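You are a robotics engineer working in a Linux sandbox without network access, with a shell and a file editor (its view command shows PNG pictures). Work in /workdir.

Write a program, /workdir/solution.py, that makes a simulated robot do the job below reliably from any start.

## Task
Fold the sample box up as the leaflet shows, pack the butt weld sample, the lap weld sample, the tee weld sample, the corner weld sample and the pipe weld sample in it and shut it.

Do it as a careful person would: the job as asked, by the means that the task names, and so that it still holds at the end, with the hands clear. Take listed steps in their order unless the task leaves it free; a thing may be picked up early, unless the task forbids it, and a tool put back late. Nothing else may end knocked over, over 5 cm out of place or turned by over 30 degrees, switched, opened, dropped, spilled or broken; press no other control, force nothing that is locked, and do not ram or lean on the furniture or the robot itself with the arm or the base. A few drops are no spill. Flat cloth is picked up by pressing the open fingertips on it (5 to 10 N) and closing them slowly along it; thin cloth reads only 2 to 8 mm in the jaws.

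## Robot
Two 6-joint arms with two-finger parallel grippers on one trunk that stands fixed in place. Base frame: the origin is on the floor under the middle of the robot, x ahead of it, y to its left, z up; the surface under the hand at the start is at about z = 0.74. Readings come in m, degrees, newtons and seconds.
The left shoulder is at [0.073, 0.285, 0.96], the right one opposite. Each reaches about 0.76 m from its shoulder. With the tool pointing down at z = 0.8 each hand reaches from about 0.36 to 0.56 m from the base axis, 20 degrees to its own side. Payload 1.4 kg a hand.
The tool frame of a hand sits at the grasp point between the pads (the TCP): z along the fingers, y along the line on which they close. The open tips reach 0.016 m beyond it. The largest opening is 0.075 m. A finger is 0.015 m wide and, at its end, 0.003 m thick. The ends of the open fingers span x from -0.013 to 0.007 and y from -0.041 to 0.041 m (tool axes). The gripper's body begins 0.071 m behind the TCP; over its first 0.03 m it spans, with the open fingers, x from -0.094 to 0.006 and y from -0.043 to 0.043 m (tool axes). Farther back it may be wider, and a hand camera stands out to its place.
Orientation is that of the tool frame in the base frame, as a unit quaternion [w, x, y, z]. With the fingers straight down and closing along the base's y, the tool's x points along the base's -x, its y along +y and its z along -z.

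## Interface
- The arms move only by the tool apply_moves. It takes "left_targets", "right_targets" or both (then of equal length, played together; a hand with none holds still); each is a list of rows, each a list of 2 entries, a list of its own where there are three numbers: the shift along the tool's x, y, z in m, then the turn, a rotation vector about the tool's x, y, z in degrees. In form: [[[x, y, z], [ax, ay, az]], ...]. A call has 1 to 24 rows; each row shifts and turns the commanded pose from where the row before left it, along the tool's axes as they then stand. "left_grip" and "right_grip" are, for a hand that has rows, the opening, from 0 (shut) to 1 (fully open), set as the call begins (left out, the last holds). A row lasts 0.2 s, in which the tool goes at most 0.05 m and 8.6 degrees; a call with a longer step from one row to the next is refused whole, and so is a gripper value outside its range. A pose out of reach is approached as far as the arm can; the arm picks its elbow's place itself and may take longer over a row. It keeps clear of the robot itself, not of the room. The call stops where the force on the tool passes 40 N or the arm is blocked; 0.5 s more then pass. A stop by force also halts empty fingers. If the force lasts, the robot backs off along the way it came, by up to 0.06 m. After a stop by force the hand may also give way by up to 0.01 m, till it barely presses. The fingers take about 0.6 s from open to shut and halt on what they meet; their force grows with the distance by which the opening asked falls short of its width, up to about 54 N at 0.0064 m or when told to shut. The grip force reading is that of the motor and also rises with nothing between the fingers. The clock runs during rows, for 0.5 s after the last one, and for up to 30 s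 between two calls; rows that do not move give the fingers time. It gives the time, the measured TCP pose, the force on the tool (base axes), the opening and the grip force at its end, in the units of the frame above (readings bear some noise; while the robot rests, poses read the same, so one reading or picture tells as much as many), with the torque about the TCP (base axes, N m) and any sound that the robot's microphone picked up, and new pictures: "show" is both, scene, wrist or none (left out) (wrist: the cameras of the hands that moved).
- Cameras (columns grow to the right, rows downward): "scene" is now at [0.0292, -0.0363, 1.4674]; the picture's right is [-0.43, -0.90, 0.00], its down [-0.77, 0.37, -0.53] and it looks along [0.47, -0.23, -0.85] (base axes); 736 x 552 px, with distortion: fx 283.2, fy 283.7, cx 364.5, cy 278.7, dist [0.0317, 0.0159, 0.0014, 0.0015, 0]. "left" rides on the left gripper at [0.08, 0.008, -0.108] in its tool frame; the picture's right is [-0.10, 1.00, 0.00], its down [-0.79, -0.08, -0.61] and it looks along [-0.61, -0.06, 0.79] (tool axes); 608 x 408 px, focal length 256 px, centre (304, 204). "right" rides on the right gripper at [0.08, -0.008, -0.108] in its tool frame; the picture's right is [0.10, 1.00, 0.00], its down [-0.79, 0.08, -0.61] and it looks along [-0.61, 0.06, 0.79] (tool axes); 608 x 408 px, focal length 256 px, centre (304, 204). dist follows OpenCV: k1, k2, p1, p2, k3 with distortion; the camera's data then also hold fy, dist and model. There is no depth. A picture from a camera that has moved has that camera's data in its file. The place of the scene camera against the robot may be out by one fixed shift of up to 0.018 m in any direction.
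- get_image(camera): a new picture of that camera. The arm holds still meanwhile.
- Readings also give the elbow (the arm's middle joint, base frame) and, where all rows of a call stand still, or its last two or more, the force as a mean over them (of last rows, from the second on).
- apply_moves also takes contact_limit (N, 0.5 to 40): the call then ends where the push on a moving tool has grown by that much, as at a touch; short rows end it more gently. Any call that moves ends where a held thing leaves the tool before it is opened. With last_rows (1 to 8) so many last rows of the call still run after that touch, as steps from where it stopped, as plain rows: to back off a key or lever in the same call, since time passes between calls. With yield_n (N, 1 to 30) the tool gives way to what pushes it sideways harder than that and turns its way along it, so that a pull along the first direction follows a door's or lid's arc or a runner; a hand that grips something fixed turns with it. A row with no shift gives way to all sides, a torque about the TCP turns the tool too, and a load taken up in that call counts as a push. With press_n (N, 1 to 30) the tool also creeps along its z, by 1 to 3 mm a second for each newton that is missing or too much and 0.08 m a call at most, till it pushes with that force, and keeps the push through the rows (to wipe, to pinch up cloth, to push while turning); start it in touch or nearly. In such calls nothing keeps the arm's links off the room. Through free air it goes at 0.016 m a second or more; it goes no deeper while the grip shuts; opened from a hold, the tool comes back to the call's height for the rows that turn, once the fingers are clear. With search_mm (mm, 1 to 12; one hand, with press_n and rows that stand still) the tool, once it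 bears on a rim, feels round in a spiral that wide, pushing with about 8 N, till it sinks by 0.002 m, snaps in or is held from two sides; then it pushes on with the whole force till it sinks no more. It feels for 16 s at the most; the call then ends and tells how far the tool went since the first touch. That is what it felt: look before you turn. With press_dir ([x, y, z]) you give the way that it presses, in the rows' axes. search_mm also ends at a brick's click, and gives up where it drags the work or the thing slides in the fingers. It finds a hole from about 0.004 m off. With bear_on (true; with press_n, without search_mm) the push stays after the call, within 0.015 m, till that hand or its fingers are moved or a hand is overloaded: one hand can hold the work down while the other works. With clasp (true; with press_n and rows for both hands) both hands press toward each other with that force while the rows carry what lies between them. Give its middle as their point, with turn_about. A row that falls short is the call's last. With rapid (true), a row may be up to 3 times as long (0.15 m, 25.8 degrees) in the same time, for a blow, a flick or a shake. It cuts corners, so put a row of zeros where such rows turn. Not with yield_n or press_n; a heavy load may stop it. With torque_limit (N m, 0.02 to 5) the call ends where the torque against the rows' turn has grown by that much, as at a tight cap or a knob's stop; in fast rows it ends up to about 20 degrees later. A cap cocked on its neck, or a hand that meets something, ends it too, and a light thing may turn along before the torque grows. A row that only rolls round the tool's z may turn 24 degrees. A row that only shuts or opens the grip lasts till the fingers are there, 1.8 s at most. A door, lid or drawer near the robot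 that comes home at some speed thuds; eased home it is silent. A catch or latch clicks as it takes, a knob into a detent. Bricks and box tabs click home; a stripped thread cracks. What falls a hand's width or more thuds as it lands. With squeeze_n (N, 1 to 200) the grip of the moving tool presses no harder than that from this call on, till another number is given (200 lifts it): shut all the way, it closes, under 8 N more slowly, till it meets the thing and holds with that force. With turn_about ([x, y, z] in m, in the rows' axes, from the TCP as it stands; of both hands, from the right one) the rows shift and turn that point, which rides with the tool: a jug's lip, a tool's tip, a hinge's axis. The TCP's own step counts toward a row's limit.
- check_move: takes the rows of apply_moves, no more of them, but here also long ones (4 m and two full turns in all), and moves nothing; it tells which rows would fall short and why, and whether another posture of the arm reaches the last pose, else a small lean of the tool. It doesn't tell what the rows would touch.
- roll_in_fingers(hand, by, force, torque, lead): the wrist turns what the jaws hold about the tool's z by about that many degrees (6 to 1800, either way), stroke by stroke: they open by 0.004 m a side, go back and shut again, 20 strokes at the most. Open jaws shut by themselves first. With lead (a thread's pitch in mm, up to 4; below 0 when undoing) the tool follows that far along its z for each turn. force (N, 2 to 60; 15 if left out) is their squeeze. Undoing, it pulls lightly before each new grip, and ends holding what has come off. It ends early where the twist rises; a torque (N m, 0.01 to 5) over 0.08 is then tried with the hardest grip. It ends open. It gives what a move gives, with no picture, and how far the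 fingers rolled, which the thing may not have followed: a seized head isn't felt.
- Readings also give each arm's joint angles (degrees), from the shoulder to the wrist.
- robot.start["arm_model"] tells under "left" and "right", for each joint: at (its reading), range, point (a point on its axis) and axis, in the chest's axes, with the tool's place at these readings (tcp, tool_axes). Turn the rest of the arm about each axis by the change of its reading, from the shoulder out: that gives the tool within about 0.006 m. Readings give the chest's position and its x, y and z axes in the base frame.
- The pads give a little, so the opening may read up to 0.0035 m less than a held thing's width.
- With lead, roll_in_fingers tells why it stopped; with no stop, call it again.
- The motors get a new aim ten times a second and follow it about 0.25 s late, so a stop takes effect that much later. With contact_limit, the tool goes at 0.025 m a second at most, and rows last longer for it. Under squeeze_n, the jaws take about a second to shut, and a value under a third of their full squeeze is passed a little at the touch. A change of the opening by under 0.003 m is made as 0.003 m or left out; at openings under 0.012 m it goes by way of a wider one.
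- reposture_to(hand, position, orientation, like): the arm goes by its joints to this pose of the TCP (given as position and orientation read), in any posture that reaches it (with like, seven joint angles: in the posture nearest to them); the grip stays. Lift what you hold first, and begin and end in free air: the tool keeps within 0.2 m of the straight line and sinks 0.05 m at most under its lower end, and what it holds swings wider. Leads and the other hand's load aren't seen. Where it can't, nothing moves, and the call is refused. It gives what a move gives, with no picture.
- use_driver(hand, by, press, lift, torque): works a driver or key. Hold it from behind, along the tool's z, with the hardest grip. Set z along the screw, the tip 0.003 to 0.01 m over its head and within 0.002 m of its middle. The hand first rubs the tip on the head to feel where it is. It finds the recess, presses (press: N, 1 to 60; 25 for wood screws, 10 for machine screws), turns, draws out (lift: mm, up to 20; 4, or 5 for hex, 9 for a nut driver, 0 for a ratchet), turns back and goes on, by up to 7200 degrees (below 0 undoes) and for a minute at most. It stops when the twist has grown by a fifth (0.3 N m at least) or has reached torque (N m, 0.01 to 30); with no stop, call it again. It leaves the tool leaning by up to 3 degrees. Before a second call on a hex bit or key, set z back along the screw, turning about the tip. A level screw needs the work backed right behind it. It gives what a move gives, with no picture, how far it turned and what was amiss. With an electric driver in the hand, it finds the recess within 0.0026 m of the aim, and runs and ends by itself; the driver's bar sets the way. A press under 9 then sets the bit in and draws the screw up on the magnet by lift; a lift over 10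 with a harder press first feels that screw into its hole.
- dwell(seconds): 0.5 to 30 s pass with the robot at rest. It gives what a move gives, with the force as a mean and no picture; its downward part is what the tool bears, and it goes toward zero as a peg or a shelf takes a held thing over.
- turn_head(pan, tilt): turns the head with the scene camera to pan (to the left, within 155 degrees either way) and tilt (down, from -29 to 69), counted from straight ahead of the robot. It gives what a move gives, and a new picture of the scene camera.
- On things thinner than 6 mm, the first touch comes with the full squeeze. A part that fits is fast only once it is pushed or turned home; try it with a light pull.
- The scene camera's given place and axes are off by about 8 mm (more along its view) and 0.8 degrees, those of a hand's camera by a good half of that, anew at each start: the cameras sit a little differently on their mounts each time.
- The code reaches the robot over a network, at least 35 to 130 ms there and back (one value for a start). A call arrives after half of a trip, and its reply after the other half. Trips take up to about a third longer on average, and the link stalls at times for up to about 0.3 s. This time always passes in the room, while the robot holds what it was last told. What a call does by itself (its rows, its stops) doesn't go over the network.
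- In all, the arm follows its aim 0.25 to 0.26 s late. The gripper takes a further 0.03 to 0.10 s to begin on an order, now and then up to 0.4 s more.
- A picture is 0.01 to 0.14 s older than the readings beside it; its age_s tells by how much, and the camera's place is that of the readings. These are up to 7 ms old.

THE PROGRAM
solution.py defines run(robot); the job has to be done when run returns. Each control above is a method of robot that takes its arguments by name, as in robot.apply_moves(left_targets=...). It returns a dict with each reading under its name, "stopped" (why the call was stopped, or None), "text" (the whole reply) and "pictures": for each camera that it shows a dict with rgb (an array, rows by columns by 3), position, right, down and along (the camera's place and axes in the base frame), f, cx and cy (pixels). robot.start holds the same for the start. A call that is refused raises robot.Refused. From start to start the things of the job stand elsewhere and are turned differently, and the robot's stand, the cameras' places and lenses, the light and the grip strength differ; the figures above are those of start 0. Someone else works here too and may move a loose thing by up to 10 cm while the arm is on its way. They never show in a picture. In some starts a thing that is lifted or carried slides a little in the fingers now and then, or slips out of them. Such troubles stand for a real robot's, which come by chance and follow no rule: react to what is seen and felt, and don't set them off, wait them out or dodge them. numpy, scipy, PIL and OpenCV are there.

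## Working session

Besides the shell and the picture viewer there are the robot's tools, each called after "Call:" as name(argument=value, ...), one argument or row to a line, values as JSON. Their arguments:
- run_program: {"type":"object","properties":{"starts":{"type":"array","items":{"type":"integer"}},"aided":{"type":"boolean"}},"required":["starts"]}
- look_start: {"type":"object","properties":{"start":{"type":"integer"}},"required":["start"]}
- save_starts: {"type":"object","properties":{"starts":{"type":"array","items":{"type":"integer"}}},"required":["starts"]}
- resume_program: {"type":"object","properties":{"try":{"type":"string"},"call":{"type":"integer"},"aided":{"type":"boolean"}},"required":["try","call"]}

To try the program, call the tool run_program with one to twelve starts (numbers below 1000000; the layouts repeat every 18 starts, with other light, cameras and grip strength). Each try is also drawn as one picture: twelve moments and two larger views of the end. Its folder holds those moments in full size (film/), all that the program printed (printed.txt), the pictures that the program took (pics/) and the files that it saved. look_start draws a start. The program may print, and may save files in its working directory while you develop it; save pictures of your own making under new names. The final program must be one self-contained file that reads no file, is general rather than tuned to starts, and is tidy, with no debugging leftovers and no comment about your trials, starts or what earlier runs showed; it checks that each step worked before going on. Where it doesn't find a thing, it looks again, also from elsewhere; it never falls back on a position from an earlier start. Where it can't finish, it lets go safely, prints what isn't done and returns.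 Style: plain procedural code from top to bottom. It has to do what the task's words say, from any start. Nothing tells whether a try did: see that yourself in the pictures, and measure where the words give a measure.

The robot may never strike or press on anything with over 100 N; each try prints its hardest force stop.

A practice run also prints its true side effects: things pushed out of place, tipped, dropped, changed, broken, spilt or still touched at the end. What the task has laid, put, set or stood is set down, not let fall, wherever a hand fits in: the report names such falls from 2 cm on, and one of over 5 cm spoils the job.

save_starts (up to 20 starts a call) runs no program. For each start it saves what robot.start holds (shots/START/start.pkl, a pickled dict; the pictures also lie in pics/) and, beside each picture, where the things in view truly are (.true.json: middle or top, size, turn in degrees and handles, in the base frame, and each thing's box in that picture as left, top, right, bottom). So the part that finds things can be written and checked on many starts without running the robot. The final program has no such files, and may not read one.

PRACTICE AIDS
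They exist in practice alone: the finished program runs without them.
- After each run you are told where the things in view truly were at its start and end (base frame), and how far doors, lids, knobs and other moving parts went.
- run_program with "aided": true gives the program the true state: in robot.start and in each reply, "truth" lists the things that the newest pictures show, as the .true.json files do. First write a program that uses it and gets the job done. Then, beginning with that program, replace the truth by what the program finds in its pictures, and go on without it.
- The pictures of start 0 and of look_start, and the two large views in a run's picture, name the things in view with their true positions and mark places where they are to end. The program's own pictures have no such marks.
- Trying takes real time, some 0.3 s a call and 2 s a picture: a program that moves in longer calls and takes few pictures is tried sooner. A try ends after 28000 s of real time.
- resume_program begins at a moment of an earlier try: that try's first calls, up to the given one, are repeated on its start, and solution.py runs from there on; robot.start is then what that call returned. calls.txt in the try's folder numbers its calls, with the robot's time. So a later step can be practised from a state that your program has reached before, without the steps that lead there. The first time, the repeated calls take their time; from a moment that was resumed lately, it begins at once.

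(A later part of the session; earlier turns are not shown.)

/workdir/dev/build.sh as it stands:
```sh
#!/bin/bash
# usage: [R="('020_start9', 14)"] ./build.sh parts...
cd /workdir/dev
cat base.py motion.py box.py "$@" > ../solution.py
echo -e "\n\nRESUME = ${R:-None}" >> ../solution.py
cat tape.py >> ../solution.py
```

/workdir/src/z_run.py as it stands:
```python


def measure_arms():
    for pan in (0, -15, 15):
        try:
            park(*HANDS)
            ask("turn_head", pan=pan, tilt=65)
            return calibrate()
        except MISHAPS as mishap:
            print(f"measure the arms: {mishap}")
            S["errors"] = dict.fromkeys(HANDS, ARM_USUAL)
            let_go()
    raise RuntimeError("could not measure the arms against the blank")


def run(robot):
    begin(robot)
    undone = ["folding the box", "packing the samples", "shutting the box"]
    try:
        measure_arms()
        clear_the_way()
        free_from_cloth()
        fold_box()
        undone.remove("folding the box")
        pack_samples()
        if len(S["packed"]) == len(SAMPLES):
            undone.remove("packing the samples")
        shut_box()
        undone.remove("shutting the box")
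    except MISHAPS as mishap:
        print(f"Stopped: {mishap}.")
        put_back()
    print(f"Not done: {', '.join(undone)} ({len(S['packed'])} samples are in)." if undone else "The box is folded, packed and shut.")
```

```bash
cd /workdir/src; wc -l [a-n]_*.py z_run.py; cat build.sh; cat a_base.py b_motion.py
```

```text
  159 a_base.py
  164 b_motion.py
   65 c_box.py
  230 d_see.py
  102 e_calibrate.py
  120 f_samples.py
  200 g_pick.py
  148 h_track.py
  418 i_fold.py
  164 j_pack.py
  108 k_shut.py
   33 z_run.py
 1911 total
#!/bin/bash
# usage: [R="('020_start9', 14)"] ./build.sh extra parts...
cd /workdir/src
cat [a-n]_*.py "$@" > ../solution.py
echo -e "\n\nRESUME = ${R:-None}" >> ../solution.py
cat dev.py >> ../solution.py
python3 -m py_compile ../solution.py
import re
from contextlib import suppress

import numpy as np
import cv2
from scipy.ndimage import gaussian_filter1d, map_coordinates, maximum_filter1d
from scipy.optimize import least_squares
from scipy.spatial.distance import cdist
from scipy.spatial.transform import Rotation as Rot

np.set_printoptions(precision=4, suppress=True, linewidth=200)
HANDS = ("left", "right")
S = {}
MISHAPS = (RuntimeError, ValueError, IndexError, cv2.error)
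UP = np.array([0.0, 0.0, 1.0])
TABLE = 0.74
CARD = 0.0026


def unit(v):
    v = np.asarray(v, float)
    return v / np.linalg.norm(v)


def rot(axis, deg):
    return cv2.Rodrigues(unit(axis) * np.radians(deg))[0]


def sd(deg):
    return np.sin(np.radians(deg))


def cd(deg):
    return np.cos(np.radians(deg))


def axes(z, x):
    z = unit(z)
    x = unit(np.asarray(x, float) - z * np.dot(x, z))
    return np.column_stack([x, np.cross(z, x), z])


def solve(residuals, x, spread, tolerance):
    """Least squares from x, with a pull toward zero by this spread. Gives the best x and the spread that is left."""
    fit = least_squares(lambda y: np.r_[residuals(x + y * spread), x / spread + y], np.zeros(len(x)), ftol=tolerance)
    return x + fit.x * spread, spread * np.sqrt(np.diag(np.linalg.inv(fit.jac.T @ fit.jac)))


def read_pose(r, hand):
    w, x, y, z = r[hand + "_orientation"]
    return np.array(r[hand + "_position"], float), Rot.from_quat([x, y, z, w]).as_matrix()


def joints_for(hand, p, R):
    """Joint angles (base, shoulder, elbow, pitch, yaw, roll) for a pose."""
    w = np.asarray(p) - 0.1663 * R[:, 2] - 0.044 * R[:, 0] - [0.06, 0.3 if hand == "left" else -0.3, 0.96]
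    a = np.arctan2(w[1], w[0])
    M = rot(UP, -np.degrees(a)) @ R
    yaw = np.arcsin(np.clip(M[1, 2], -1, 1))
    pitch = np.arctan2(-M[2, 2], M[0, 2])
    if pitch < -np.pi / 2:
        pitch += 2 * np.pi
    N = (rot([0, 1, 0], np.degrees(pitch)) @ rot(UP, np.degrees(yaw))).T @ M
    roll = np.arctan2(N[1, 0], -N[2, 0])
    r = np.hypot(w[0], w[1]) - 0.02 - 0.074 * np.cos(pitch)
    h = w[2] + 0.074 * np.sin(pitch)
    l1, l2 = 0.264, np.hypot(0.245, 0.06)
    c = (r * r + h * h - l1 * l1 - l2 * l2) / (2 * l1 * l2)
    bend = np.arccos(np.clip(c, -1, 1))
    shoulder = np.arctan2(r, h) - np.arctan2(l2 * np.sin(bend), l1 + l2 * np.cos(bend))
    elbow = bend + np.arctan2(0.06, 0.245)
    return np.degrees([a, shoulder, elbow, pitch - shoulder - elbow + np.pi / 2, yaw, roll])


RANGE = np.array([[-140, -87.5, 20, -87.5, -87.5, -117.5], [140, 117.5, 174.5, 87.5, 87.5, 117.5]])


def ray(cam, px):
    px = np.asarray(px, float).reshape(-1, 2)
    K = np.array([[cam["f"], 0, cam["cx"]], [0, cam.get("fy", cam["f"]), cam["cy"]], [0, 0, 1.0]])
    n = cv2.undistortPoints(px.reshape(-1, 1, 2), K, np.asarray(cam.get("dist", np.zeros(5)), float)).reshape(-1, 2)
    return n[:, :1] * cam["right"] + n[:, 1:] * cam["down"] + cam["along"]


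def on_plane(cam, px, z):
    d = ray(cam, px)
    return cam["position"] + d * ((z - cam["position"][2]) / d[:, 2:])


def project(cam, pts):
    q = (np.asarray(pts, float).reshape(-1, 3) - cam["position"]) @ np.column_stack([cam["right"], cam["down"], cam["along"]])
    z = np.maximum(q[:, 2], 1e-3)
    x, y = q[:, 0] / z, q[:, 1] / z
    if "dist" in cam:
        k1, k2, p1, p2, k3 = cam["dist"]
        r2 = x * x + y * y
        g = 1 + r2 * (k1 + r2 * (k2 + r2 * k3))
        x, y = x * g + 2 * p1 * x * y + p2 * (r2 + 2 * x * x), y * g + p1 * (r2 + 2 * y * y) + 2 * p2 * x * y
    return np.column_stack([cam["cx"] + cam["f"] * x, cam["cy"] + cam.get("fy", cam["f"]) * y])


def chain(hand, q):
    """Pose of the TCP and the 6 x 6 Jacobian (per radian) at these joint angles."""
    p, R = np.array([0.06, 0.3 if hand == "left" else -0.3, 0.96]), np.eye(3)
    steps = [([0, 0, 0], UP, q[0]), ([0.02, 0, 0], [0, 1, 0], q[1]), ([0, 0, 0.264], [0, 1, 0], q[2] - 90),
             ([0.245, 0, 0.06], [0, 1, 0], q[3]), ([0.074, 0, 0], UP, q[4]), ([0, 0, 0], [1, 0, 0], q[5])]
    joints = []
    for shift, axis, angle in steps:
        p = p + R @ shift
        joints.append((p, R @ axis))
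        R = R @ rot(axis, angle)
    p = p + R @ [0.1663, 0, -0.044]
    origins, spins = np.array(joints).transpose(1, 0, 2)
    J = np.hstack([np.cross(spins, p - origins), spins]).T
    return p, R @ np.array([[0, 0, 1.0], [0, 1, 0], [-1, 0, 0]]), J


# An arm's errors: joint offsets (deg), sag (deg per N m), shift (m), camera shift (m), camera turn (deg).
ARM_USUAL = np.r_[0, -0.8, 1.0, 0, 0, 0, 0, 0.5, 0, 0.95, 1.35, 0, np.zeros(9)]
ARM_SPREAD = np.r_[0.7, 0.7, 0.7, 3, 3, 2, 0.01, 0.15, 0.15, 0.5, 0.5, 0.01, 0.008, 0.005, 0.004, [0.004] * 3, [0.4] * 3]


def joint_errors(hand, q, errors):
    _, R, J = chain(hand, q)
    weight = -7.0 * UP
    load = J.T @ np.r_[weight, np.cross(R @ [-0.035, 0, -0.1], weight)] - [0, 2.4, 1.9, 0, 0, 0]
    return errors[:6] + errors[6:12] * load


def true_pose(hand, reply=None, errors=None):
    errors = S["errors"][hand] if errors is None else errors
    q = joints_for(hand, *read_pose(reply or S["last"], hand))
    p, R, _ = chain(hand, q + joint_errors(hand, q, errors))
    return p + errors[12:15], R


def joints_to_read(hand, p, R):
    """What the joints read when the tool truly is at p, R."""
    q = joints_for(hand, p - S["errors"][hand][12:15], R)
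    return q - joint_errors(hand, q, S["errors"][hand])


def margin(hand, p, R):
    """How far the nearest joint stays from its end."""
    q = joints_to_read(hand, p, R)
    return min((q - RANGE[0]).min(), (RANGE[1] - q).min())


def camera_on(hand, picture, p, R, errors):
    side = 1 if hand == "left" else -1
    look = axes([-0.609, -0.06 * side, 0.791], [-0.098 * side, 0.995, 0])
    look = R @ cv2.Rodrigues(np.radians(errors[18:21]))[0] @ look
    place = p + R @ (np.array([0.08, 0.008 * side, -0.108]) + errors[15:18])
    return dict(picture, position=place, right=look[:, 0], down=look[:, 1], along=look[:, 2])


def hand_camera(hand, reply, errors=None):
    errors = S["errors"][hand] if errors is None else errors
    return camera_on(hand, reply["pictures"][hand], *true_pose(hand, reply, errors), errors)


STIFFNESS = np.array([1.4, 1.4, 1.4, 0.19, 0.19, 0.19])
STICTION = np.array([0.38, 1.08, 0.8, 0.6, 0.6, 0.58])
TIP = np.array([0.0, 0.0, 0.016])
NO_FORCE = np.zeros(6)


def begin(robot):
    S["robot"] = robot
    S["last"] = robot.start
    S["errors"] = {hand: ARM_USUAL for hand in HANDS}
    S["opening"] = {hand: 0.075 for hand in HANDS}
    S.update(angles={}, clicks=0, samples=[], packed=[], misses=[], hold=None, scene_fix=(np.eye(3), np.zeros(3)), wood=False, plate=False)
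    for key in ("cmd", "aim", "lead", "balance", "bias"):
        S[key] = {}
    for hand in HANDS:
        resync(hand)


def ask(control, **args):
    """Call one of the robot's controls; a refusal counts as a mishap."""
    try:
        return getattr(S["robot"], control)(**args)
    except S["robot"].Refused as refusal:
        raise RuntimeError(str(refusal)) from None


def resync(hand):
    p, R = read_pose(S["last"], hand)
    S["cmd"][hand] = (p, R)
    S["aim"][hand] = (*true_pose(hand), NO_FORCE)
    S["balance"][hand] = joints_for(hand, p, R)
    S["lead"][hand] = np.zeros(6)
    S["bias"][hand] = np.zeros(6)


def tip_of(hand):
    p, R = true_pose(hand)
    return p + R @ TIP


def anchor(hand):
    """In free air, make sure that the robot's commanded pose is the one noted here."""
    p, R = S["cmd"][hand]
    S["last"] = ask("reposture_to", hand=hand, position=p.tolist(), orientation=np.roll(Rot.from_matrix(R).as_quat(), 1).tolist())


def full(pose):
    return np.asarray(pose[0], float), pose[1], np.asarray(pose[2], float) if len(pose) > 2 else NO_FORCE


def between(a, b, n):
    a, b = full(a), full(b)
    turn = Rot.from_matrix(a[1].T @ b[1]).as_rotvec()
    return [(a[0] + (b[0] - a[0]) * s, a[1] @ Rot.from_rotvec(turn * s).as_matrix(), a[2] + (b[2] - a[2]) * s)
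            for s in np.arange(1, n + 1) / n]


def rows_needed(a, b, step, turn):
    angle = np.degrees(Rot.from_matrix(a[1].T @ b[1]).magnitude())
    return max(1, int(np.ceil(max(np.linalg.norm(b[0] - a[0]) / step, angle / turn))))


def body_overlap(p, R, opening):
    """How far the hand has to move ahead to keep clear of the robot's own platform."""
    half = max(opening / 2 + 0.026, 0.047)
    corners = [[x, y * side, z] for side in (-1, 1) for x, y, z in (
        (0.006, opening / 2 + 0.026, -0.055), (-0.094, opening / 2 + 0.026, -0.055), (0.006, half, -0.075), (-0.094, half, -0.075),
        (0.006, 0.047, -0.095), (-0.094, 0.047, -0.095), (0.098, 0.024, -0.092), (0.006, opening / 2, 0.016))]
    x, _, z = (p + np.array(corners) @ R.T).T
    return max(0, np.where(z < 0.875, 0.15 + np.sqrt(np.maximum(0.015 ** 2 - np.maximum(z - 0.86, 0) ** 2, 0)) - x, 0).max())


def command_for(hand, p, R, force):
    """The pose to command so that the soft, sticky joints bring the tool to p, R, pushing with force at its tip."""
    q = joints_to_read(hand, p, R)
    J = chain(hand, q)[2]
    balance = q + J.T @ force / STIFFNESS + S["bias"][hand]
    S["lead"][hand] = np.clip(S["lead"][hand] + (balance - S["balance"][hand]) / 0.12, -1, 1)
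    S["balance"][hand] = balance
    q = balance + STICTION * S["lead"][hand]
    q += max(0, RANGE[0, 2] - q[2]) * np.array([0, -0.5, 1, -0.5, 0, 0])  # too far off: fall short, but not lower
    p, R, _ = chain(hand, np.clip(q, *RANGE))
    return p + [body_overlap(p, R, S["opening"][hand]), 0, 0], R


def send(poses, grips, extra):
    """Command these poses, one per row, in one call."""
    args = dict(extra, **{hand + "_grip": float(grip) for hand, grip in grips.items()})
    for hand, track in poses.items():
        args[hand + "_targets"] = [[(R0.T @ (p - p0)).tolist(), np.degrees(Rot.from_matrix(R0.T @ R).as_rotvec()).tolist()]
                                   for (p0, R0, *_), (p, R, _) in zip([S["cmd"][hand]] + track, track)]
    S["last"] = r = ask("apply_moves", **args)
    S["clicks"] += r.get("heard", "").count("click")
    for hand, track in poses.items():
        S["cmd"][hand] = read_pose(r, hand) if r["stopped"] or "out of reach" in r["text"] else track[-1][:2]
    return r


def in_rows(poses):
    """The poses, with more in between where a step is too long for a row."""
    rows, now = {hand: [] for hand in poses}, dict(S["cmd"])
    for step in zip(*poses.values()):
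        to = dict(zip(poses, step))
        n = max(rows_needed(now[hand], to[hand], 0.048, 8.4) for hand in poses)
        for hand in poses:
            rows[hand] += between(now[hand], to[hand], n)
        now.update(to)
    return rows


def is_passing(reply, hands):
    """Whether a call was stopped by a mere jolt: a touch that left no force, or a change of the grip."""
    load = max(np.linalg.norm(reply[hand + "_wrist_force"]) for hand in hands)
    held = all(reply[hand + "_width"] > 0.0004 for hand in hands)
    return "left the tool" in reply["stopped"] and held or "passed its limit" in reply["stopped"] and load < 10


def play(tracks, grips={}, rest=2, show="none", **extra):
    """Play lists of aims, one per row, for one or both hands."""
    poses, jolts = {}, 0
    for hand, track in tracks.items():
        S["opening"][hand] = max(S["last"][hand + "_width"], 0.075 * grips.get(hand, 0))
        poses[hand] = [command_for(hand, *aim) for aim in track]
        poses[hand] += poses[hand][-1:] * rest
        S["aim"][hand] = track[-1]
    while poses[hand]:
        poses, done = in_rows(poses), 24
        r = send({h: track[:24] for h, track in poses.items()}, grips, dict(extra, show=show if len(poses[hand]) <= 24 else "none"))
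        if r["stopped"] and jolts < 2 and is_passing(r, tracks):
            jolts, done = jolts + 1, min(int((re.findall(r"row (\d+)", r["stopped"]) or [24])[0]), len(poses[hand])) - 1
        elif r["stopped"] or "out of reach" in r["text"]:
            for h in tracks:
                resync(h)
            raise RuntimeError(r["stopped"] or "a pose was out of reach")
        poses = {h: track[done:] for h, track in poses.items()}
    return r


def go(left=None, right=None, grips={}, step=0.035, turn=7.0, **extra):
    goals = {h: [g] if isinstance(g, tuple) else g for h, g in (("left", left), ("right", right)) if g is not None}
    tracks = {h: [] for h in goals}
    now = {h: S["aim"][h] for h in goals}
    for k in range(max(len(g) for g in goals.values())):
        to = {h: full(g[min(k, len(g) - 1)]) for h, g in goals.items()}
        n = max(max(rows_needed(now[h], to[h], step, turn), int(np.linalg.norm(to[h][2][:3] - now[h][2][:3]) / 3)) for h in goals)
        for h in goals:
            tracks[h] += between(now[h], to[h], n)
        now = to
    return play(tracks, grips, **extra)


def shut(hand, aim, squeeze):
    """Close the fingers while going to an aim, and wait till they bear. Gives the opening."""
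    go(**{hand: aim}, grips={hand: 0}, squeeze_n=squeeze, rest=4)
    for _ in range(3):
        if S["last"][hand + "_finger_force"] < min(0.6 * squeeze, 25):
            go(**{hand: aim}, grips={hand: 0}, rest=1)
    return S["last"][hand + "_width"]


DOWN = axes([0, 0, -1], [-1, 0, 0])
PARK = {"left": (np.array([0.27, 0.36, 0.95]), DOWN), "right": (np.array([0.27, -0.33, 0.95]), DOWN)}
```

```bash
cd /workdir/src; cat c_box.py h_track.py
```

```text
# The blank's panels in mm: parent, a point on the crease, the way out from it, and the outline.
# u runs away from the robot, v from the lid to the front wall; the base's middle is the origin.
def oblong(u, v0, v1):
    return [(-u, v0), (u, v0), (u, v1), (-u, v1)]


PANELS = {
    "base": (None, (0, 0), (0, 1), oblong(91.4, -74, 74)),
    "front wall": ("base", (0, 74), (0, 1), oblong(92.2, 74, 127.1)),
    "wall top": ("front wall", (0, 127.1), (0, 1), oblong(88, 127.1, 134)),
    "inner wall": ("wall top", (0, 134), (0, 1), oblong(88, 134, 185.5)),
    "back wall": ("base", (0, -74), (0, -1), oblong(92.2, -127.1, -74)),
    "lid": ("back wall", (0, -127.1), (0, -1), oblong(87, -265.1, -127.1)),
    "flap": ("lid", (0, -265.1), (0, -1), [(-83, -265.1), (-70, -309.3), (70, -309.3), (83, -265.1)])}
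for name, m in (("far", 1), ("near", -1)):
    PANELS[name + " side"] = ("base", (91.4 * m, 0), (m, 0), [(91.4 * m, -70.6), (144.8 * m, -70.6), (144.8 * m, 70.6), (91.4 * m, 70.6)])
    PANELS[name + " wing"] = ("lid", (87 * m, -212), (m, 0), [(u * m, v) for u, v in (
        (87, -134), (104, -142), (118, -158), (131.3, -184), (131.3, -243), (87, -260))])
    for end, n in (("front", 1), ("back", -1)):
        PANELS[f"{name} {end} ear"] = (name + " side", (118 * m, 70.6 * n), (0, n), [(u * m, v * n) for u, v in (
            (94.6, 70.6), (142.8, 70.6), (142.8, 111), (132, 129.4), (94.6, 129.4))])


def crease(name):
    """A point on the panel's crease and the way out from it, on the flat blank."""
    return np.r_[np.array(PANELS[name][1]) / 1000, CARD / 2], np.r_[PANELS[name][2], 0.0]


def folded(name, angles):
    """Turn and shift that take points of the flat blank to where this panel stands at these crease angles."""
    if name == "base":
        return np.eye(3), np.zeros(3)
    R, t = folded(PANELS[name][0], angles)
    point, out = crease(name)
    turn = rot(np.cross(out, UP), angles.get(name, 0))
    return R @ turn, t + R @ (point - turn @ point)


def outline(name, angles):
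    R, t = folded(name, angles)
    flat = np.array(PANELS[name][3]) / 1000
    return np.column_stack([flat, np.full(len(flat), CARD / 2)]) @ R.T + t


def at(tip, z, x, force=(0, 0, 0), point=TIP):
    """An aim for the tool from the place of its tip, its axes and its push, all in the box's frame."""
    origin, B = S["frame"]
    R, F = B @ axes(z, x), B @ np.asarray(force, float)
    return origin + B @ np.asarray(tip, float) - R @ point, R, np.r_[F, np.cross(R @ point, F)]


def on_table(point):
    """A point of the box's frame in the base frame."""
    return S["frame"][0] + S["frame"][1] @ point


def frame_of(place):
    """Origin and axes of the box's frame from its x, y and yaw."""
    return np.array([place[0], place[1], TABLE]), rot(UP, place[2])


def place_of(frame):
    return np.array([frame[0][0], frame[0][1], np.degrees(np.arctan2(frame[1][1, 0], frame[1][0, 0]))])


SIDES = ("far side", "near side")
# Poses from which a hand's camera overlooks the box: the tip (m) in the box's frame, the fingers' way and the camera's side.
OUTLOOKS = {"left": [((0, 0.05, 0.15), (0, 0, -1), (0, 1, 0)), ((-0.03, 0.06, 0.16), (0, 0, -1), (-1, 0, 0)), ((0.02, 0.1, 0.14), (0, -0.3, -1), (-0.5, 1, 0))],
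            "right": [((-0.085, -0.16, 0.17), (0.27, 0, -1), (-1, 0, 0)), ((0, -0.22, 0.2), (0, 0.1, -1), (0, -1, 0)), ((-0.06, -0.2, 0.17), (0.2, 0.2, -1), (-1, -1, 0))]}
CLOSE_LOOKS = {"front wall": ((0, 0.14, 0.12), -UP, (0, 1, 0)), "far wing": ((0.09, -0.17, 0.14), (0.15, 0, -1), (0, -1, 0))}
for name, m in (("far", 1), ("near", -1)):
    CLOSE_LOOKS[name + " side"] = (0.1 * m, 0, 0.12), -UP, (0, 1, 0)
    for end, n in (("front", 1), ("back", -1)):
        CLOSE_LOOKS[f"{name} {end} ear"] = (0.056 * m, 0.075 * n, 0.1), -UP, (-1, 0, 0)


def see_box(hand, *choices):
    """Measure the box's place in this hand's newest picture, and from each list of choices the angles that suit. Tells whether that worked."""
    prepare(S["last"]["pictures"][hand])
    cam, angles, free = hand_camera(hand, S["last"]), S["angles"], [name for options in choices for name in options[0]]
    steady = [name for name in PANELS if not any(name in carried_by(loose) for loose in free)]
    frame = slide_to_fit(cam, S["frame"], angles, 0.021, 6, steady)
    for options in choices:
        angles = swing_to_fit(cam, frame, angles, options)
    names = free + [name for name in SIDES if name not in free and angles.get(name, 0) > 25 and angle("front wall") < 80]
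    frame, angles, spread, _ = refine(cam, frame, angles, [0.005, 0.005, 0.002, 0.7, 0.7, 2], names, (0.003, 0.002, 0.0012))
    strength, mean = agreement(cam, frame, angles)
    enough = 0.24 if angles.get("lid", 0) > 80 else 0.3  # a shut box shows little but faint folds
    if strength < 60 or mean < enough or max(spread[:2]) > 0.002 or any(agreement(cam, frame, angles, carried_by(next(iter(options[0]))))[0] < 3 for options in choices):
        return False
    S["frame"], S["angles"] = frame_of(place_of(frame)), angles
    return True


def raised(hand, height=0.88):
    p, R, _ = S["aim"][hand]
    return np.r_[p[:2], max(p[2], height)], R


def overlook(hand, *choices):
    """Look at the box from one outlook after the other, till it is measured."""
    for outlook in [CLOSE_LOOKS[name] for options in choices for name in options[0] if name in CLOSE_LOOKS] + OUTLOOKS[hand]:
        go(**{hand: [raised(hand), at(*outlook)]}, show="wrist", rest=3)
        if see_box(hand, *choices):
            return
    raise RuntimeError("the box is not where it was")


def look(hand, *choices):
    """Measure the box in the hand's newest picture, else from elsewhere."""
    if not (hand in S["last"].get("pictures", {}) and see_box(hand, *choices)):
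        overlook(hand, *choices)


def park(*hands):
    go(**{hand: [raised(hand), PARK[hand]] for hand in hands}, rest=0)


def let_go():
    """Open the hands where they stand, draw them back and park them. The right one gets a second turn, in case the left was in its way."""
    for hand in ("right", "left", "right"):
        for stage in range(3):
            with suppress(*MISHAPS):
                p, R = true_pose(hand)
                S["aim"][hand] = p, R, NO_FORCE
                if stage == 0 and p[2] < 0.87:
                    go(**{hand: (p, R)}, grips={hand: np.clip(S["last"][hand + "_width"] / 0.075 + 0.15, 0.3, 1)}, rest=3)
                elif stage == 1 and p[2] < 0.87:
                    go(**{hand: (p - 0.05 * R[:, 2] + 0.02 * UP, R)}, step=0.015, rest=0)
                elif stage == 2 and np.linalg.norm(p - PARK[hand][0]) > 0.03:
                    park(hand)
                    anchor(hand)


def find_box(hand, *choices):
    """Seek the box all over the table with the scene camera, then measure it from near."""
    park(*HANDS)
    cam, angles = scene_camera(), S["angles"]
    for option in [{}] + [option for options in choices for option in options[::max(1, len(options) // 12)]]:
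        frame = box_in_scene(cam, 0.2, option)
        if frame is not None:
            S["frame"], S["angles"] = frame_of(place_of(frame)), {**angles, **option}
            break
    overlook(hand, *choices)


def see_to(what, act, done, hand, *choices, tries=4):
    """Act till the step is done. After a mishap, let go and find the box again."""
    lost = False
    for _ in range(tries):
        try:
            if lost:
                find_box(hand, *choices)
            lost = False
            if not done():
                act()
            if done():
                return
        except MISHAPS as mishap:
            print(f"{what}: {mishap}")
            lost = True
            let_go()
    raise RuntimeError(f"could not {what}")


def off_place(place, shift, turn):
    now = place_of(S["frame"])
    return apart(now, place) > shift or abs(now[2] - place[2]) > turn


def pressing(hand, spot, height, press=0, pull=np.zeros(3)):
    """An aim for a shut hand whose tips bear on the card at a spot of the table."""
    R, force = axes(-UP, [0, 1, 0]) if hand == "left" else axes([0, 0.25, -1], [0, -1, 0]), pull - press * UP
    return np.r_[spot[:2], TABLE + height] - R @ TIP, R, np.r_[force, np.cross(R @ TIP, force)]


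def drag(place):
    """Press a shut hand on each end of the card and slide it to this place, watching it with the scene camera."""
    outward, press = np.clip(0.265 - on_table([0, -0.235, 0])[0], 0.01, 0.06), 5
    ends = {"left": (0, 0.15 if angle("front wall") < 5 else 0.02, 0), "right": (outward, -0.235, 0)}
    spots = {hand: on_table(ends[hand]) for hand in HANDS}
    go(**{hand: [raised(hand), pressing(hand, spots[hand], 0.14), pressing(hand, spots[hand], 0.015)] for hand in HANDS}, grips=dict.fromkeys(HANDS, 0), squeeze_n=20, rest=0)
    go(**{hand: pressing(hand, spots[hand], -0.003) for hand in HANDS}, step=0.004)
    levels = {hand: np.clip(tip_of(hand)[2] - TABLE, -0.001, 0.008) for hand in HANDS}
    for _ in range(5):
        start, tracks = place_of(S["frame"]), {}
        frames = [frame_of(p) for p in np.linspace(start, place, int(max(apart(start, place) / 0.008, abs(start[2] - place[2]) / 1.5)) + 4)]
        for hand in HANDS:
            way = np.array([origin + B @ ends[hand] for origin, B in frames])
            way -= way[0]
            pull = 0.5 * press * way[-1] / max(np.linalg.norm(way[-1]), 0.006)
            tracks[hand] = [pressing(hand, spots[hand] + step, levels[hand], press, pull * min(k / 2, 1)) for k, step in enumerate(way)]
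            spots[hand] = spots[hand] + way[-1]
        play(tracks)
        seen = box_in_scene(scene_camera(), 0.2)
        S["frame"] = frame_of(place if seen is None else place_of(seen))
        if not off_place(place, 0.005, 2) or any(apart(tip_of(hand), on_table(ends[hand])) > 0.035 for hand in HANDS):
            break
    go(**{hand: (true_pose(hand)[0] + 0.002 * UP, S["aim"][hand][1]) for hand in HANDS}, rest=1)
    go(**{hand: raised(hand) for hand in HANDS}, rest=0)
    park("right")
    overlook("left")


def bring_to(place, shift=0.018, turn=7):
    """Drag the box to this place where it stands too far from it."""
    for _ in range(3):
        if off_place(place, shift, turn):
            drag(np.array(place))
    if off_place(place, shift + 0.006, turn + 2):
        raise RuntimeError("the box would not slide")
```

```bash
cd /workdir/src; cat i_fold.py
```

```text
# Where the box is to stand (x, y, yaw) so that the arms reach well.
FLAT_PLACE, NEAR_PLACE, WORK_PLACE = (0.303, 0.14, 0), (0.361, 0.145, 0), (0.335, 0.135, 0)
TIP_PLACE, ROLL_PLACE = (0.335, 0.15, 0), (0.355, 0.135, 0)
WING_PLACES = {"far wing": (0.358, 0.14, -8), "near wing": (0.372, 0.165, 4)}
FLAP_PLACE, PACK_PLACE = (0.374, 0.14, 4), (0.34, 0.125, 0)
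EARS = ("far back ear", "near back ear", "far front ear", "near front ear")
BACK_WALL = span("back wall", 0, 45)
SET_TIME = 4


def angle(name):
    return S["angles"].get(name, 0)


def on_panel(name, angles, point, heading, camera, back=0, moment=0):
    """An aim that has the panel between the jaws: the tip at a point of the flat blank (mm), the fingers along heading."""
    R, t = folded(name, angles)
    Z = np.array([cd(heading), sd(heading), 0])
    tip = np.r_[np.array(point) / 1000, CARD / 2] - back * Z
    p, tool, wrench = at(R @ tip + t, R @ Z, R @ np.cross(UP, Z) * camera)
    return p, tool, wrench + np.r_[0, 0, 0, S["frame"][1] @ R @ np.cross(crease(name)[1], UP) * moment]


def has_card(hand):
    return 0.0004 < S["last"][hand + "_width"] < 0.008


def pinch(hand, aim, squeeze):
    if not 0.0004 < shut(hand, aim, squeeze) < 0.012:
        raise RuntimeError("the fingers missed the card")


def side_lean(name, tilt):
    return 0 if name == "far side" else 0.75 * max(0, tilt - 20)


def straddle(name, inside, tilt, width, press=0, z=CARD, outer=0):
    """The inner fingertip on the base, inside (m) from the crease; the outer finger beyond the side's edge."""
    hinge, out = crease(name)
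    Z, X, lean = out * sd(tilt) - UP * cd(tilt), np.array([0, 1.0, 0]), side_lean(name, tilt)
    Z, X = Z * cd(lean) - X * sd(lean), X * cd(lean) + Z * sd(lean)
    side = -np.sign(axes(Z, X)[:, 1] @ out)
    p, R, wrench = at(hinge * [1, 1, 0] - out * inside + UP * z, Z, X, [0, 0, -press], np.array([-0.002, side * (width / 2 + 0.001), 0.016]))
    return p, R, wrench + np.r_[-outer * UP, np.cross(R @ [-0.002, -side * width / 2, 0.016], -outer * UP)]


def side_grip(name, hand, bend, lean=0, back=0, moment=0):
    m, h = (1 if name == "far side" else -1), (1 if hand == "left" else -1)
    return on_panel(name, {name: bend}, (104 * m, 0), 90 + 90 * m + lean * m * h, -m * h, back, moment)


def lever_side(name):
    """Clamp the side's edge against a fingertip that bears on the base, and rock the hand to bend the side up.
    Tells whether the side came up so far that the hand now holds it by its faces."""
    def stance_of(bend):
        return min(0.025, 0.069 - 0.0535 * cd(bend)), 0.0535 * sd(bend)

    def width(tilt):
        return inside * cd(tilt) + np.sqrt(max(0.0535 ** 2 - (rise + inside * sd(tilt)) ** 2, 0)) - 0.001

    go(left=[raised("left", 0.86), straddle(name, 0.015, -2, 0.075, z=0.085)], grips={"left": 1}, show="wrist", rest=3)
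    look("left", span(name, max(0, angle(name) - 10), 70))
    (inside, rise), top, first = stance_of(angle(name)), 43, 17 if name == "far side" else 9
    go(left=[straddle(name, inside, -2, 0.075, z=0.07), straddle(name, inside, -2, 0.075, z=0.01)], step=0.02)
    go(left=straddle(name, inside, -2, 0.075, z=-0.003), step=0.004)
    go(left=straddle(name, inside, -2, 0.075, first, z=0, outer=2.5), step=0.02)
    play({"left": between(S["aim"]["left"], straddle(name, inside, -2, width(0), first, outer=1.5), 3)}, grips={"left": 0}, squeeze_n=11, rest=3)
    play({"left": [straddle(name, inside, tilt, width(tilt), min(17, first + tilt)) for tilt in np.r_[1, 5.5:top + 1:7.5]]}, rest=0)
    if angle(name) > 15 and S["last"]["left_width"] < 0.035:
        pinch("left", side_grip(name, "left", 125, side_lean(name, 35)), 40)
        return True
    shift = np.clip(NEAR_PLACE[0] - S["frame"][0][0], 0, 0.015) if name == "near side" else 0
    p, R, wrench = straddle(name, inside, top, 0.075, 3)
    go(left=(p + [shift, 0, 0], R, wrench), grips={"left": 1}, rest=1)
    go(left=[(p + [shift, 0, 0.03] + S["frame"][1] @ crease(name)[1] * 0.01, R), straddle(name, 0.015, 0, 0.075, z=0.12)], show="wrist")
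    look("left", span(name, 0, 80))
    return False


def pinch_side(name, hand, lean):
    go(**{hand: [raised(hand), side_grip(name, hand, 88, lean, 0.08)]}, grips={hand: 0.8}, show="wrist", rest=3)
    see_box(hand, span(name, angle(name) - 15, angle(name) + 15))
    p, R, _ = side_grip(name, hand, 88, lean)
    go(**{hand: (p + S["frame"][1] @ crease(name)[1] * 0.025 * cd(angle(name)), R)}, step=0.02)
    pinch(hand, (p, R), 40)


def overfold_side(name, hand, lean, start):
    """Bend the held side far past upright and give the crease time to set."""
    go(**{hand: [side_grip(name, hand, a, lean, moment=max(a - 90, 0) / 130) for a in np.linspace(start, 146 - lean / 16, 5)[1:]]})
    ask("dwell", seconds=SET_TIME)
    go(**{hand: [side_grip(name, hand, a, lean) for a in np.linspace(145, 88, 4)[1:]]})


def leave_side(name, hand, place, lean=0):
    """Carry the box by the held side to this place, let go and look."""
    S["frame"] = frame_of(place)
    go(**{hand: side_grip(name, hand, 86, lean)}, step=0.015)
    go(**{hand: side_grip(name, hand, 86, lean)}, grips={hand: 0.45}, rest=2)
    go(**{hand: side_grip(name, hand, 86, lean, 0.085)}, show="wrist")
    S["angles"][name] = 80
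    look(hand, span(name, 35, 100))


def fold_far_side():
    name = "far side"
    if angle(name) > 45:
        bring_to(WORK_PLACE, 0.04, 10)
        pinch_side(name, "left", 0)
        overfold_side(name, "left", 0, 90)
    else:
        bring_to(FLAT_PLACE, 0.022 if angle(name) > 5 else 0.014, 9 if angle(name) > 5 else 5)
        if not lever_side(name):
            return
        S["frame"][0][0] = max(S["frame"][0][0], FLAT_PLACE[0])
        overfold_side(name, "left", 0, 120)
    leave_side(name, "left", NEAR_PLACE)


def fold_near_side():
    name = "near side"
    if angle(name) <= 45:
        bring_to(NEAR_PLACE, 0.015, 7)
        if lever_side(name):
            leave_side(name, "left", WORK_PLACE)
        return
    bring_to((0.337, 0.125, 0))
    park("left")
    pinch_side(name, "right", 33)
    overfold_side(name, "right", 33, 90)
    leave_side(name, "right", WORK_PLACE, 33)


def ear_grip(name, bend, back=0, side=87):
    m, n = (1 if "far" in name else -1), (1 if "front" in name else -1)
    return on_panel(name, {PANELS[name][0]: side, name: bend}, (121 * m, 114 * n), 90 + 90 * m, -n, back, max(bend - 90, 0) / 300)


def on_blank(height, press=0):
    return at([0, -0.25, 0.005 + height], [0, sd(30), -cd(30)], [0, -1, 0], -press * UP)


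def fold_ear(name):
    """Bend an ear in, while the right hand holds the blank down by its lid."""
    if S["aim"]["right"][0][2] > TABLE + 0.04:
        bring_to(WORK_PLACE)
        go(right=[raised("right"), on_blank(0.12), on_blank(0.012)], grips={"right": 1}, rest=1)
        go(right=on_blank(-0.002), step=0.004, rest=1)
        go(right=on_blank(0, 14))
        overlook("left")
    first = max(angle(name), 15)
    p, R = ear_grip(name, angle(name), 0, angle(PANELS[name][0]))[0], ear_grip(name, first)[1]
    go(left=(p + 0.055 * UP, R), grips={"left": 0.7}, rest=0)
    go(left=(p, R), step=0.02)
    pinch("left", ear_grip(name, first), 30)
    go(left=[ear_grip(name, a) for a in np.linspace(first, 145, 12)[1:]], turn=8.3)
    ask("dwell", seconds=SET_TIME)
    go(left=[ear_grip(name, a) for a in np.linspace(145, 88, 5)[1:]], turn=8.3, rest=1)
    go(left=ear_grip(name, 88), grips={"left": 0.3}, rest=3)
    go(left=ear_grip(name, 88, 0.06), show="wrist")
    S["angles"][name] = 84
    look("left", span(name, -10, 100))


def tipped(pose, name, bend, press=0):
    """The aim carried along as the box is tipped about the crease of this wall."""
    origin, B = S["frame"]
    hinge, out = crease(name)
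    turn, pivot = rot(B @ np.cross(UP, out), bend), origin + B @ hinge
    return pivot + turn @ (pose[0] - pivot), turn @ pose[1], np.r_[-press * UP, 0, 0, 0]


def tip_box(grip, wall, top):
    """Tip the held box onto this wall, so that the table bends its crease. The push comes late, or the card would turn in the jaws."""
    go(left=[tipped(grip, wall, a, 4.5 * (a / top) ** 3) for a in np.linspace(0, top, 9)[1:]])
    ask("dwell", seconds=SET_TIME)
    go(left=[tipped(grip, wall, a) for a in np.linspace(top, 0, 9)[1:]])


def raise_front_wall():
    def grip(bend, back=0):
        return on_panel("far side", {"far side": bend}, (110, 30), 158, -1, back)

    bring_to(WORK_PLACE)
    go(left=[raised("left", 0.85), grip(angle("far side"), 0.07)], grips={"left": 0.5}, rest=0)
    go(left=grip(angle("far side")), step=0.02)
    pinch("left", grip(88), 60)
    S["frame"] = frame_of(TIP_PLACE)
    go(left=grip(88), step=0.015, rest=0)
    tip_box(grip(88), "front wall", 76)
    S["frame"] = frame_of(ROLL_PLACE)
    go(left=grip(88), step=0.015)
    least = 22 if has_card("left") else 0
    go(left=grip(88), grips={"left": 0.4}, rest=3)
    go(left=grip(88, 0.07), rest=0)
    overlook("left", span("front wall", least, 70))


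def astride(tip, tilt, width, force=(0, 0, 0)):
    """The left hand with its jaws along v: the leading fingertip at (v, z) in mm, the fingers pointing back by tilt."""
    return at(np.r_[0, tip] / 1000, [0, -sd(tilt), -cd(tilt)], [-1, 0, 0], force, np.array([-0.002, -width / 2, 0.016]))


def on_inner_wall(front, fold, reach, tilt, push):
    """The leading fingertip on the inner wall's outer face, reach (mm) from the base along the card."""
    top = min(0.6 * fold, 90)
    R, t = folded("inner wall", {"front wall": front, "wall top": top, "inner wall": fold - top})
    tip = R @ [0, 0.074 + reach / 1000, -0.001] + t
    return astride(1000 * tip[1:], tilt, 0.05, push * R[:, 2] if np.isscalar(push) else push)


def near_grip(bend, back=0, press=0):
    p, R, _ = on_panel("near side", {"near side": bend}, (-110, -8), 30, -1, back)
    return p, R, np.r_[-press * UP, 0, 0, 0]


# The inner wall's way over the ears: its bend, the finger's place on it (mm), the hand's tilt and its push (N).
ROLL = ((25, 96, 35, (0, -2, -1)), (50, 95, 20, (0, -2, -2.5)), (75, 93, 5, (0, -1, -4)), (100, 91, 0, (0, 0, -4)),
        (120, 91, 0, (0, 1, -4)), (140, 91, 0, (0, 2, -4)), (160, 93, 0, (0, 3, -3)))
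FRONT_STATES = [{"front wall": front, "wall top": 0.55 * fold, "inner wall": 0.45 * fold} for front in range(10, 76, 4) for fold in (0, 35, 70, 105)]
ROLLED, LOCKED = {"front wall": 89, "wall top": 70, "inner wall": 108}, {"front wall": 89, "wall top": 80, "inner wall": 100}
FRONT_STATES += [ROLLED, LOCKED, {**ROLLED, "inner wall": 90}]


def roll_front_wall():
    """Hold the near side; push the front wall up, roll the inner wall over the ears and press its tabs home."""
    bring_to(ROLL_PLACE, 0.015)
    p, R = near_grip(angle("near side"))[0], near_grip(88)[1]
    go(right=[raised("right"), (p - 0.07 * R[:, 2], R)], left=[raised("left"), astride((190, 120), 45, 0.05)], grips={"right": 0.5, "left": 0.67}, rest=0)
    go(right=(p, R), step=0.02)
    pinch("right", near_grip(91, 0, 1), 60)
    go(right=near_grip(91, 0, 6))
    first = angle("front wall") - 7
    go(left=[astride((190, 55), 45, 0.05), on_inner_wall(first, 0, 96, 45, 0)], rest=0)
    go(left=[on_inner_wall(a, 0, 96, 45, 1) for a in np.linspace(first + 8, 86, 6)], step=0.015)
    for fold, reach, tilt, push in ROLL:
        go(left=on_inner_wall(88, fold, reach, tilt, push), step=0.006, turn=4)
    go(left=astride((50, 11), -8, 0.05, (0, 3, 0)), step=0.005, turn=3)
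    go(left=astride((62, 11), -8, 0.016), grips={"left": 0}, squeeze_n=60, step=0.01, rest=7)
    go(left=astride((66, 13), 0, 0.009), step=0.005, turn=3)
    go(left=astride((66, 13), 0, 0.009), grips={"left": 0.14}, rest=3)
    press_tabs()
    go(right=near_grip(91, 0, 1), rest=0)
    go(right=near_grip(90), grips={"right": 0.4}, rest=2)
    go(right=near_grip(90, 0.08), rest=0)
    park("right")
    look_at_front()


def press_tabs():
    """Grip the double wall lightly and slide down it till both tabs click into their slots; then lift the hand off."""
    for squeeze in (18, 24, 14):
        go(left=astride((70, 28), 0, 0), step=0.005, rest=1)
        go(left=astride((70, 28), 0, 0), grips={"left": 0}, squeeze_n=squeeze, rest=6)
        doubled = 0.0055 < S["last"]["left_width"] < 0.014
        for height in (22, 12):
            if doubled and S["clicks"] < 2:
                go(left=astride((70, height), 0, 0, -21 * UP), step=0.003)
        go(left=true_pose("left"))
        go(left=S["aim"]["left"], grips={"left": 0.16}, rest=3)
        if S["clicks"] >= 2 or not doubled:
            break
    go(left=S["aim"]["left"], grips={"left": 0.4})
    go(left=astride((70, 100), 0, 0), step=0.02, rest=0)


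def look_at_front():
    go(left=astride((70, 105), 0, 0), grips={"left": 0.5}, show="wrist")
    if S["clicks"] >= 2:
        S["angles"].update(LOCKED)
        look("left")
    else:
        look("left", FRONT_STATES)


def seat_tabs():
    go(left=[raised("left"), astride((55, 100), 0, 0.03)], grips={"left": 0.4}, rest=0)
    go(left=astride((55, 28), 0, 0.03), step=0.02)
    press_tabs()
    look_at_front()


def is_rolled():
    return angle("wall top") + angle("inner wall") > 145


def lock_front_wall():
    if is_rolled():
        seat_tabs()
    else:
        S["clicks"] = 0
        roll_front_wall()


def holder(bend=89, back=0, press=0):
    p, R, _ = on_panel("near side", {"near side": bend}, (-112, 15), -32, 1, back)
    return p, R, np.r_[-press * UP, 0, 0, 0]


def take_hold():
    """Grip the near side with the left hand, unless it does so already."""
    if not has_card("left"):
        bring_to((0.355, 0.135, 0), 0.055, 18)
        go(left=[raised("left"), holder(back=0.07)], grips={"left": 0.5}, rest=0)
        go(left=holder(), step=0.02)
        pinch("left", holder(), 60)


def carry(place, press=6):
    take_hold()
    S["frame"] = frame_of(place)
    go(left=holder(), step=0.015, rest=1)
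    go(left=holder(press=press))


def look_at_lid(*choices):
    overlook("right", BACK_WALL, *choices)


def raise_back_wall():
    park("right")
    carry((0.335, 0.145, 0), 0)
    tip_box(holder(), "back wall", 68)
    go(left=holder(), grips={"left": 0.2}, rest=3)
    pinch("left", holder(), 60)
    carry(WING_PLACES["far wing"])
    S["angles"]["back wall"] = 25
    look_at_lid()


def present_lid(place):
    """Hold the box at this place, with room for a finger under its lid."""
    for _ in range(3):
        if angle("back wall") < 14:
            raise_back_wall()
        if off_place(place, 0.008, 4) or not has_card("left"):
            carry(place)
            look_at_lid()
        if angle("back wall") >= 14:
            return
    raise RuntimeError("the lid lies too low")


def wing_grip(name, bend, back=0):
    m = 1 if name == "far wing" else -1
    return on_panel(name, {**S["angles"], name: bend}, (114 * m, -222), 92 + 8 * m, m, back, bend / 900)


def fold_wing(name):
    present_lid(WING_PLACES[name])
    first = max(angle(name), 10 if name == "far wing" else 50)
    p, R = wing_grip(name, angle(name))[0], wing_grip(name, first)[1]
    behind = p - 0.05 * S["frame"][1] @ folded("lid", S["angles"])[0][:, 1]
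    go(right=[(behind + 0.05 * UP, wing_grip(name, first + 20)[1]), (behind, R)], grips={"right": 0.8}, rest=1)
    go(right=(p, R), step=0.02)
    go(right=(p, R), grips={"right": 0.3}, rest=1)
    pinch("right", wing_grip(name, first), 40)
    go(right=[wing_grip(name, a) for a in np.linspace(first, 152, 12)[1:]], turn=8.3)
    ask("dwell", seconds=SET_TIME)
    go(right=[wing_grip(name, a) for a in np.linspace(152, 90, 5)[1:]], turn=8.3, rest=1)
    least = 60 if has_card("right") else 0
    go(right=wing_grip(name, 90), grips={"right": 0.3}, rest=3)
    go(right=wing_grip(name, 90, 0.06), rest=0)
    S["angles"][name] = 86
    look_at_lid(span(name, least, 100))


def flap_grip(bend, back=0):
    return on_panel("flap", {**S["angles"], "lid": angle("lid") - bend / 8, "flap": bend}, (0, -282), 62, 1, back, bend / 900)


def fold_flap():
    present_lid(FLAP_PLACE)
    first, top = angle("flap"), 108 + angle("flap") / 4
    p, R, _ = flap_grip(first, 0.07)
    go(right=[(p + 0.05 * UP, R), (p, R)], grips={"right": 0.7}, rest=0)
    go(right=flap_grip(first), step=0.02)
    pinch("right", flap_grip(first), 40)
    go(right=[flap_grip(a) for a in np.linspace(first, top, 10)[1:]], turn=8.3)
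    ask("dwell", seconds=SET_TIME)
    go(right=[flap_grip(a) for a in np.linspace(top, 0.6 * top, 4)[1:]], turn=8.3, rest=1)
    go(right=flap_grip(0.6 * top), grips={"right": 0.4}, rest=2)
    go(right=flap_grip(0.6 * top, 0.07), rest=0)
    S["angles"]["flap"] = 60
    look_at_lid(span("flap", -10, 90))


def release_box():
    carry(PACK_PLACE)
    go(left=holder(), rest=1)
    go(left=holder(), grips={"left": 0.35}, rest=2)
    go(left=holder(back=0.08), rest=0)
    park("left")
    look_at_lid()


def set_box_ready():
    see_to("set the box ready", release_box, lambda: not has_card("left") and not off_place(PACK_PLACE, 0.02, 9), "right", BACK_WALL)


def fold_box():
    for name, act in zip(SIDES, (fold_far_side, fold_near_side)):
        see_to(f"fold the {name}", act, lambda: angle(name) >= 76, "left", span(name, 0, 100), tries=16)
    for name in EARS:
        see_to(f"fold the {name}", lambda: fold_ear(name), lambda: angle(name) >= 74, "left", span(name, -10, 100))
    go(right=raised("right", 0.8), rest=0)
    park("right")
    see_to("raise the front wall", raise_front_wall, lambda: angle("front wall") >= 28, "left", span("front wall", 0, 70))
    S["clicks"] = 0
    see_to("lock the front wall", lock_front_wall, lambda: S["clicks"] >= 2, "left", FRONT_STATES, tries=6)
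    S["angles"].update(LOCKED | dict.fromkeys(SIDES + EARS[2:], 89))
    see_to("raise the back wall", raise_back_wall, lambda: angle("back wall") >= 17, "right", BACK_WALL)
    for name in WING_PLACES:
        see_to(f"fold the {name}", lambda: fold_wing(name), lambda: angle(name) >= 74, "right", BACK_WALL, span(name, 0, 100))
    see_to("fold the flap", fold_flap, lambda: angle("flap") >= 48, "right", BACK_WALL, span("flap", -10, 90))
    set_box_ready()
```

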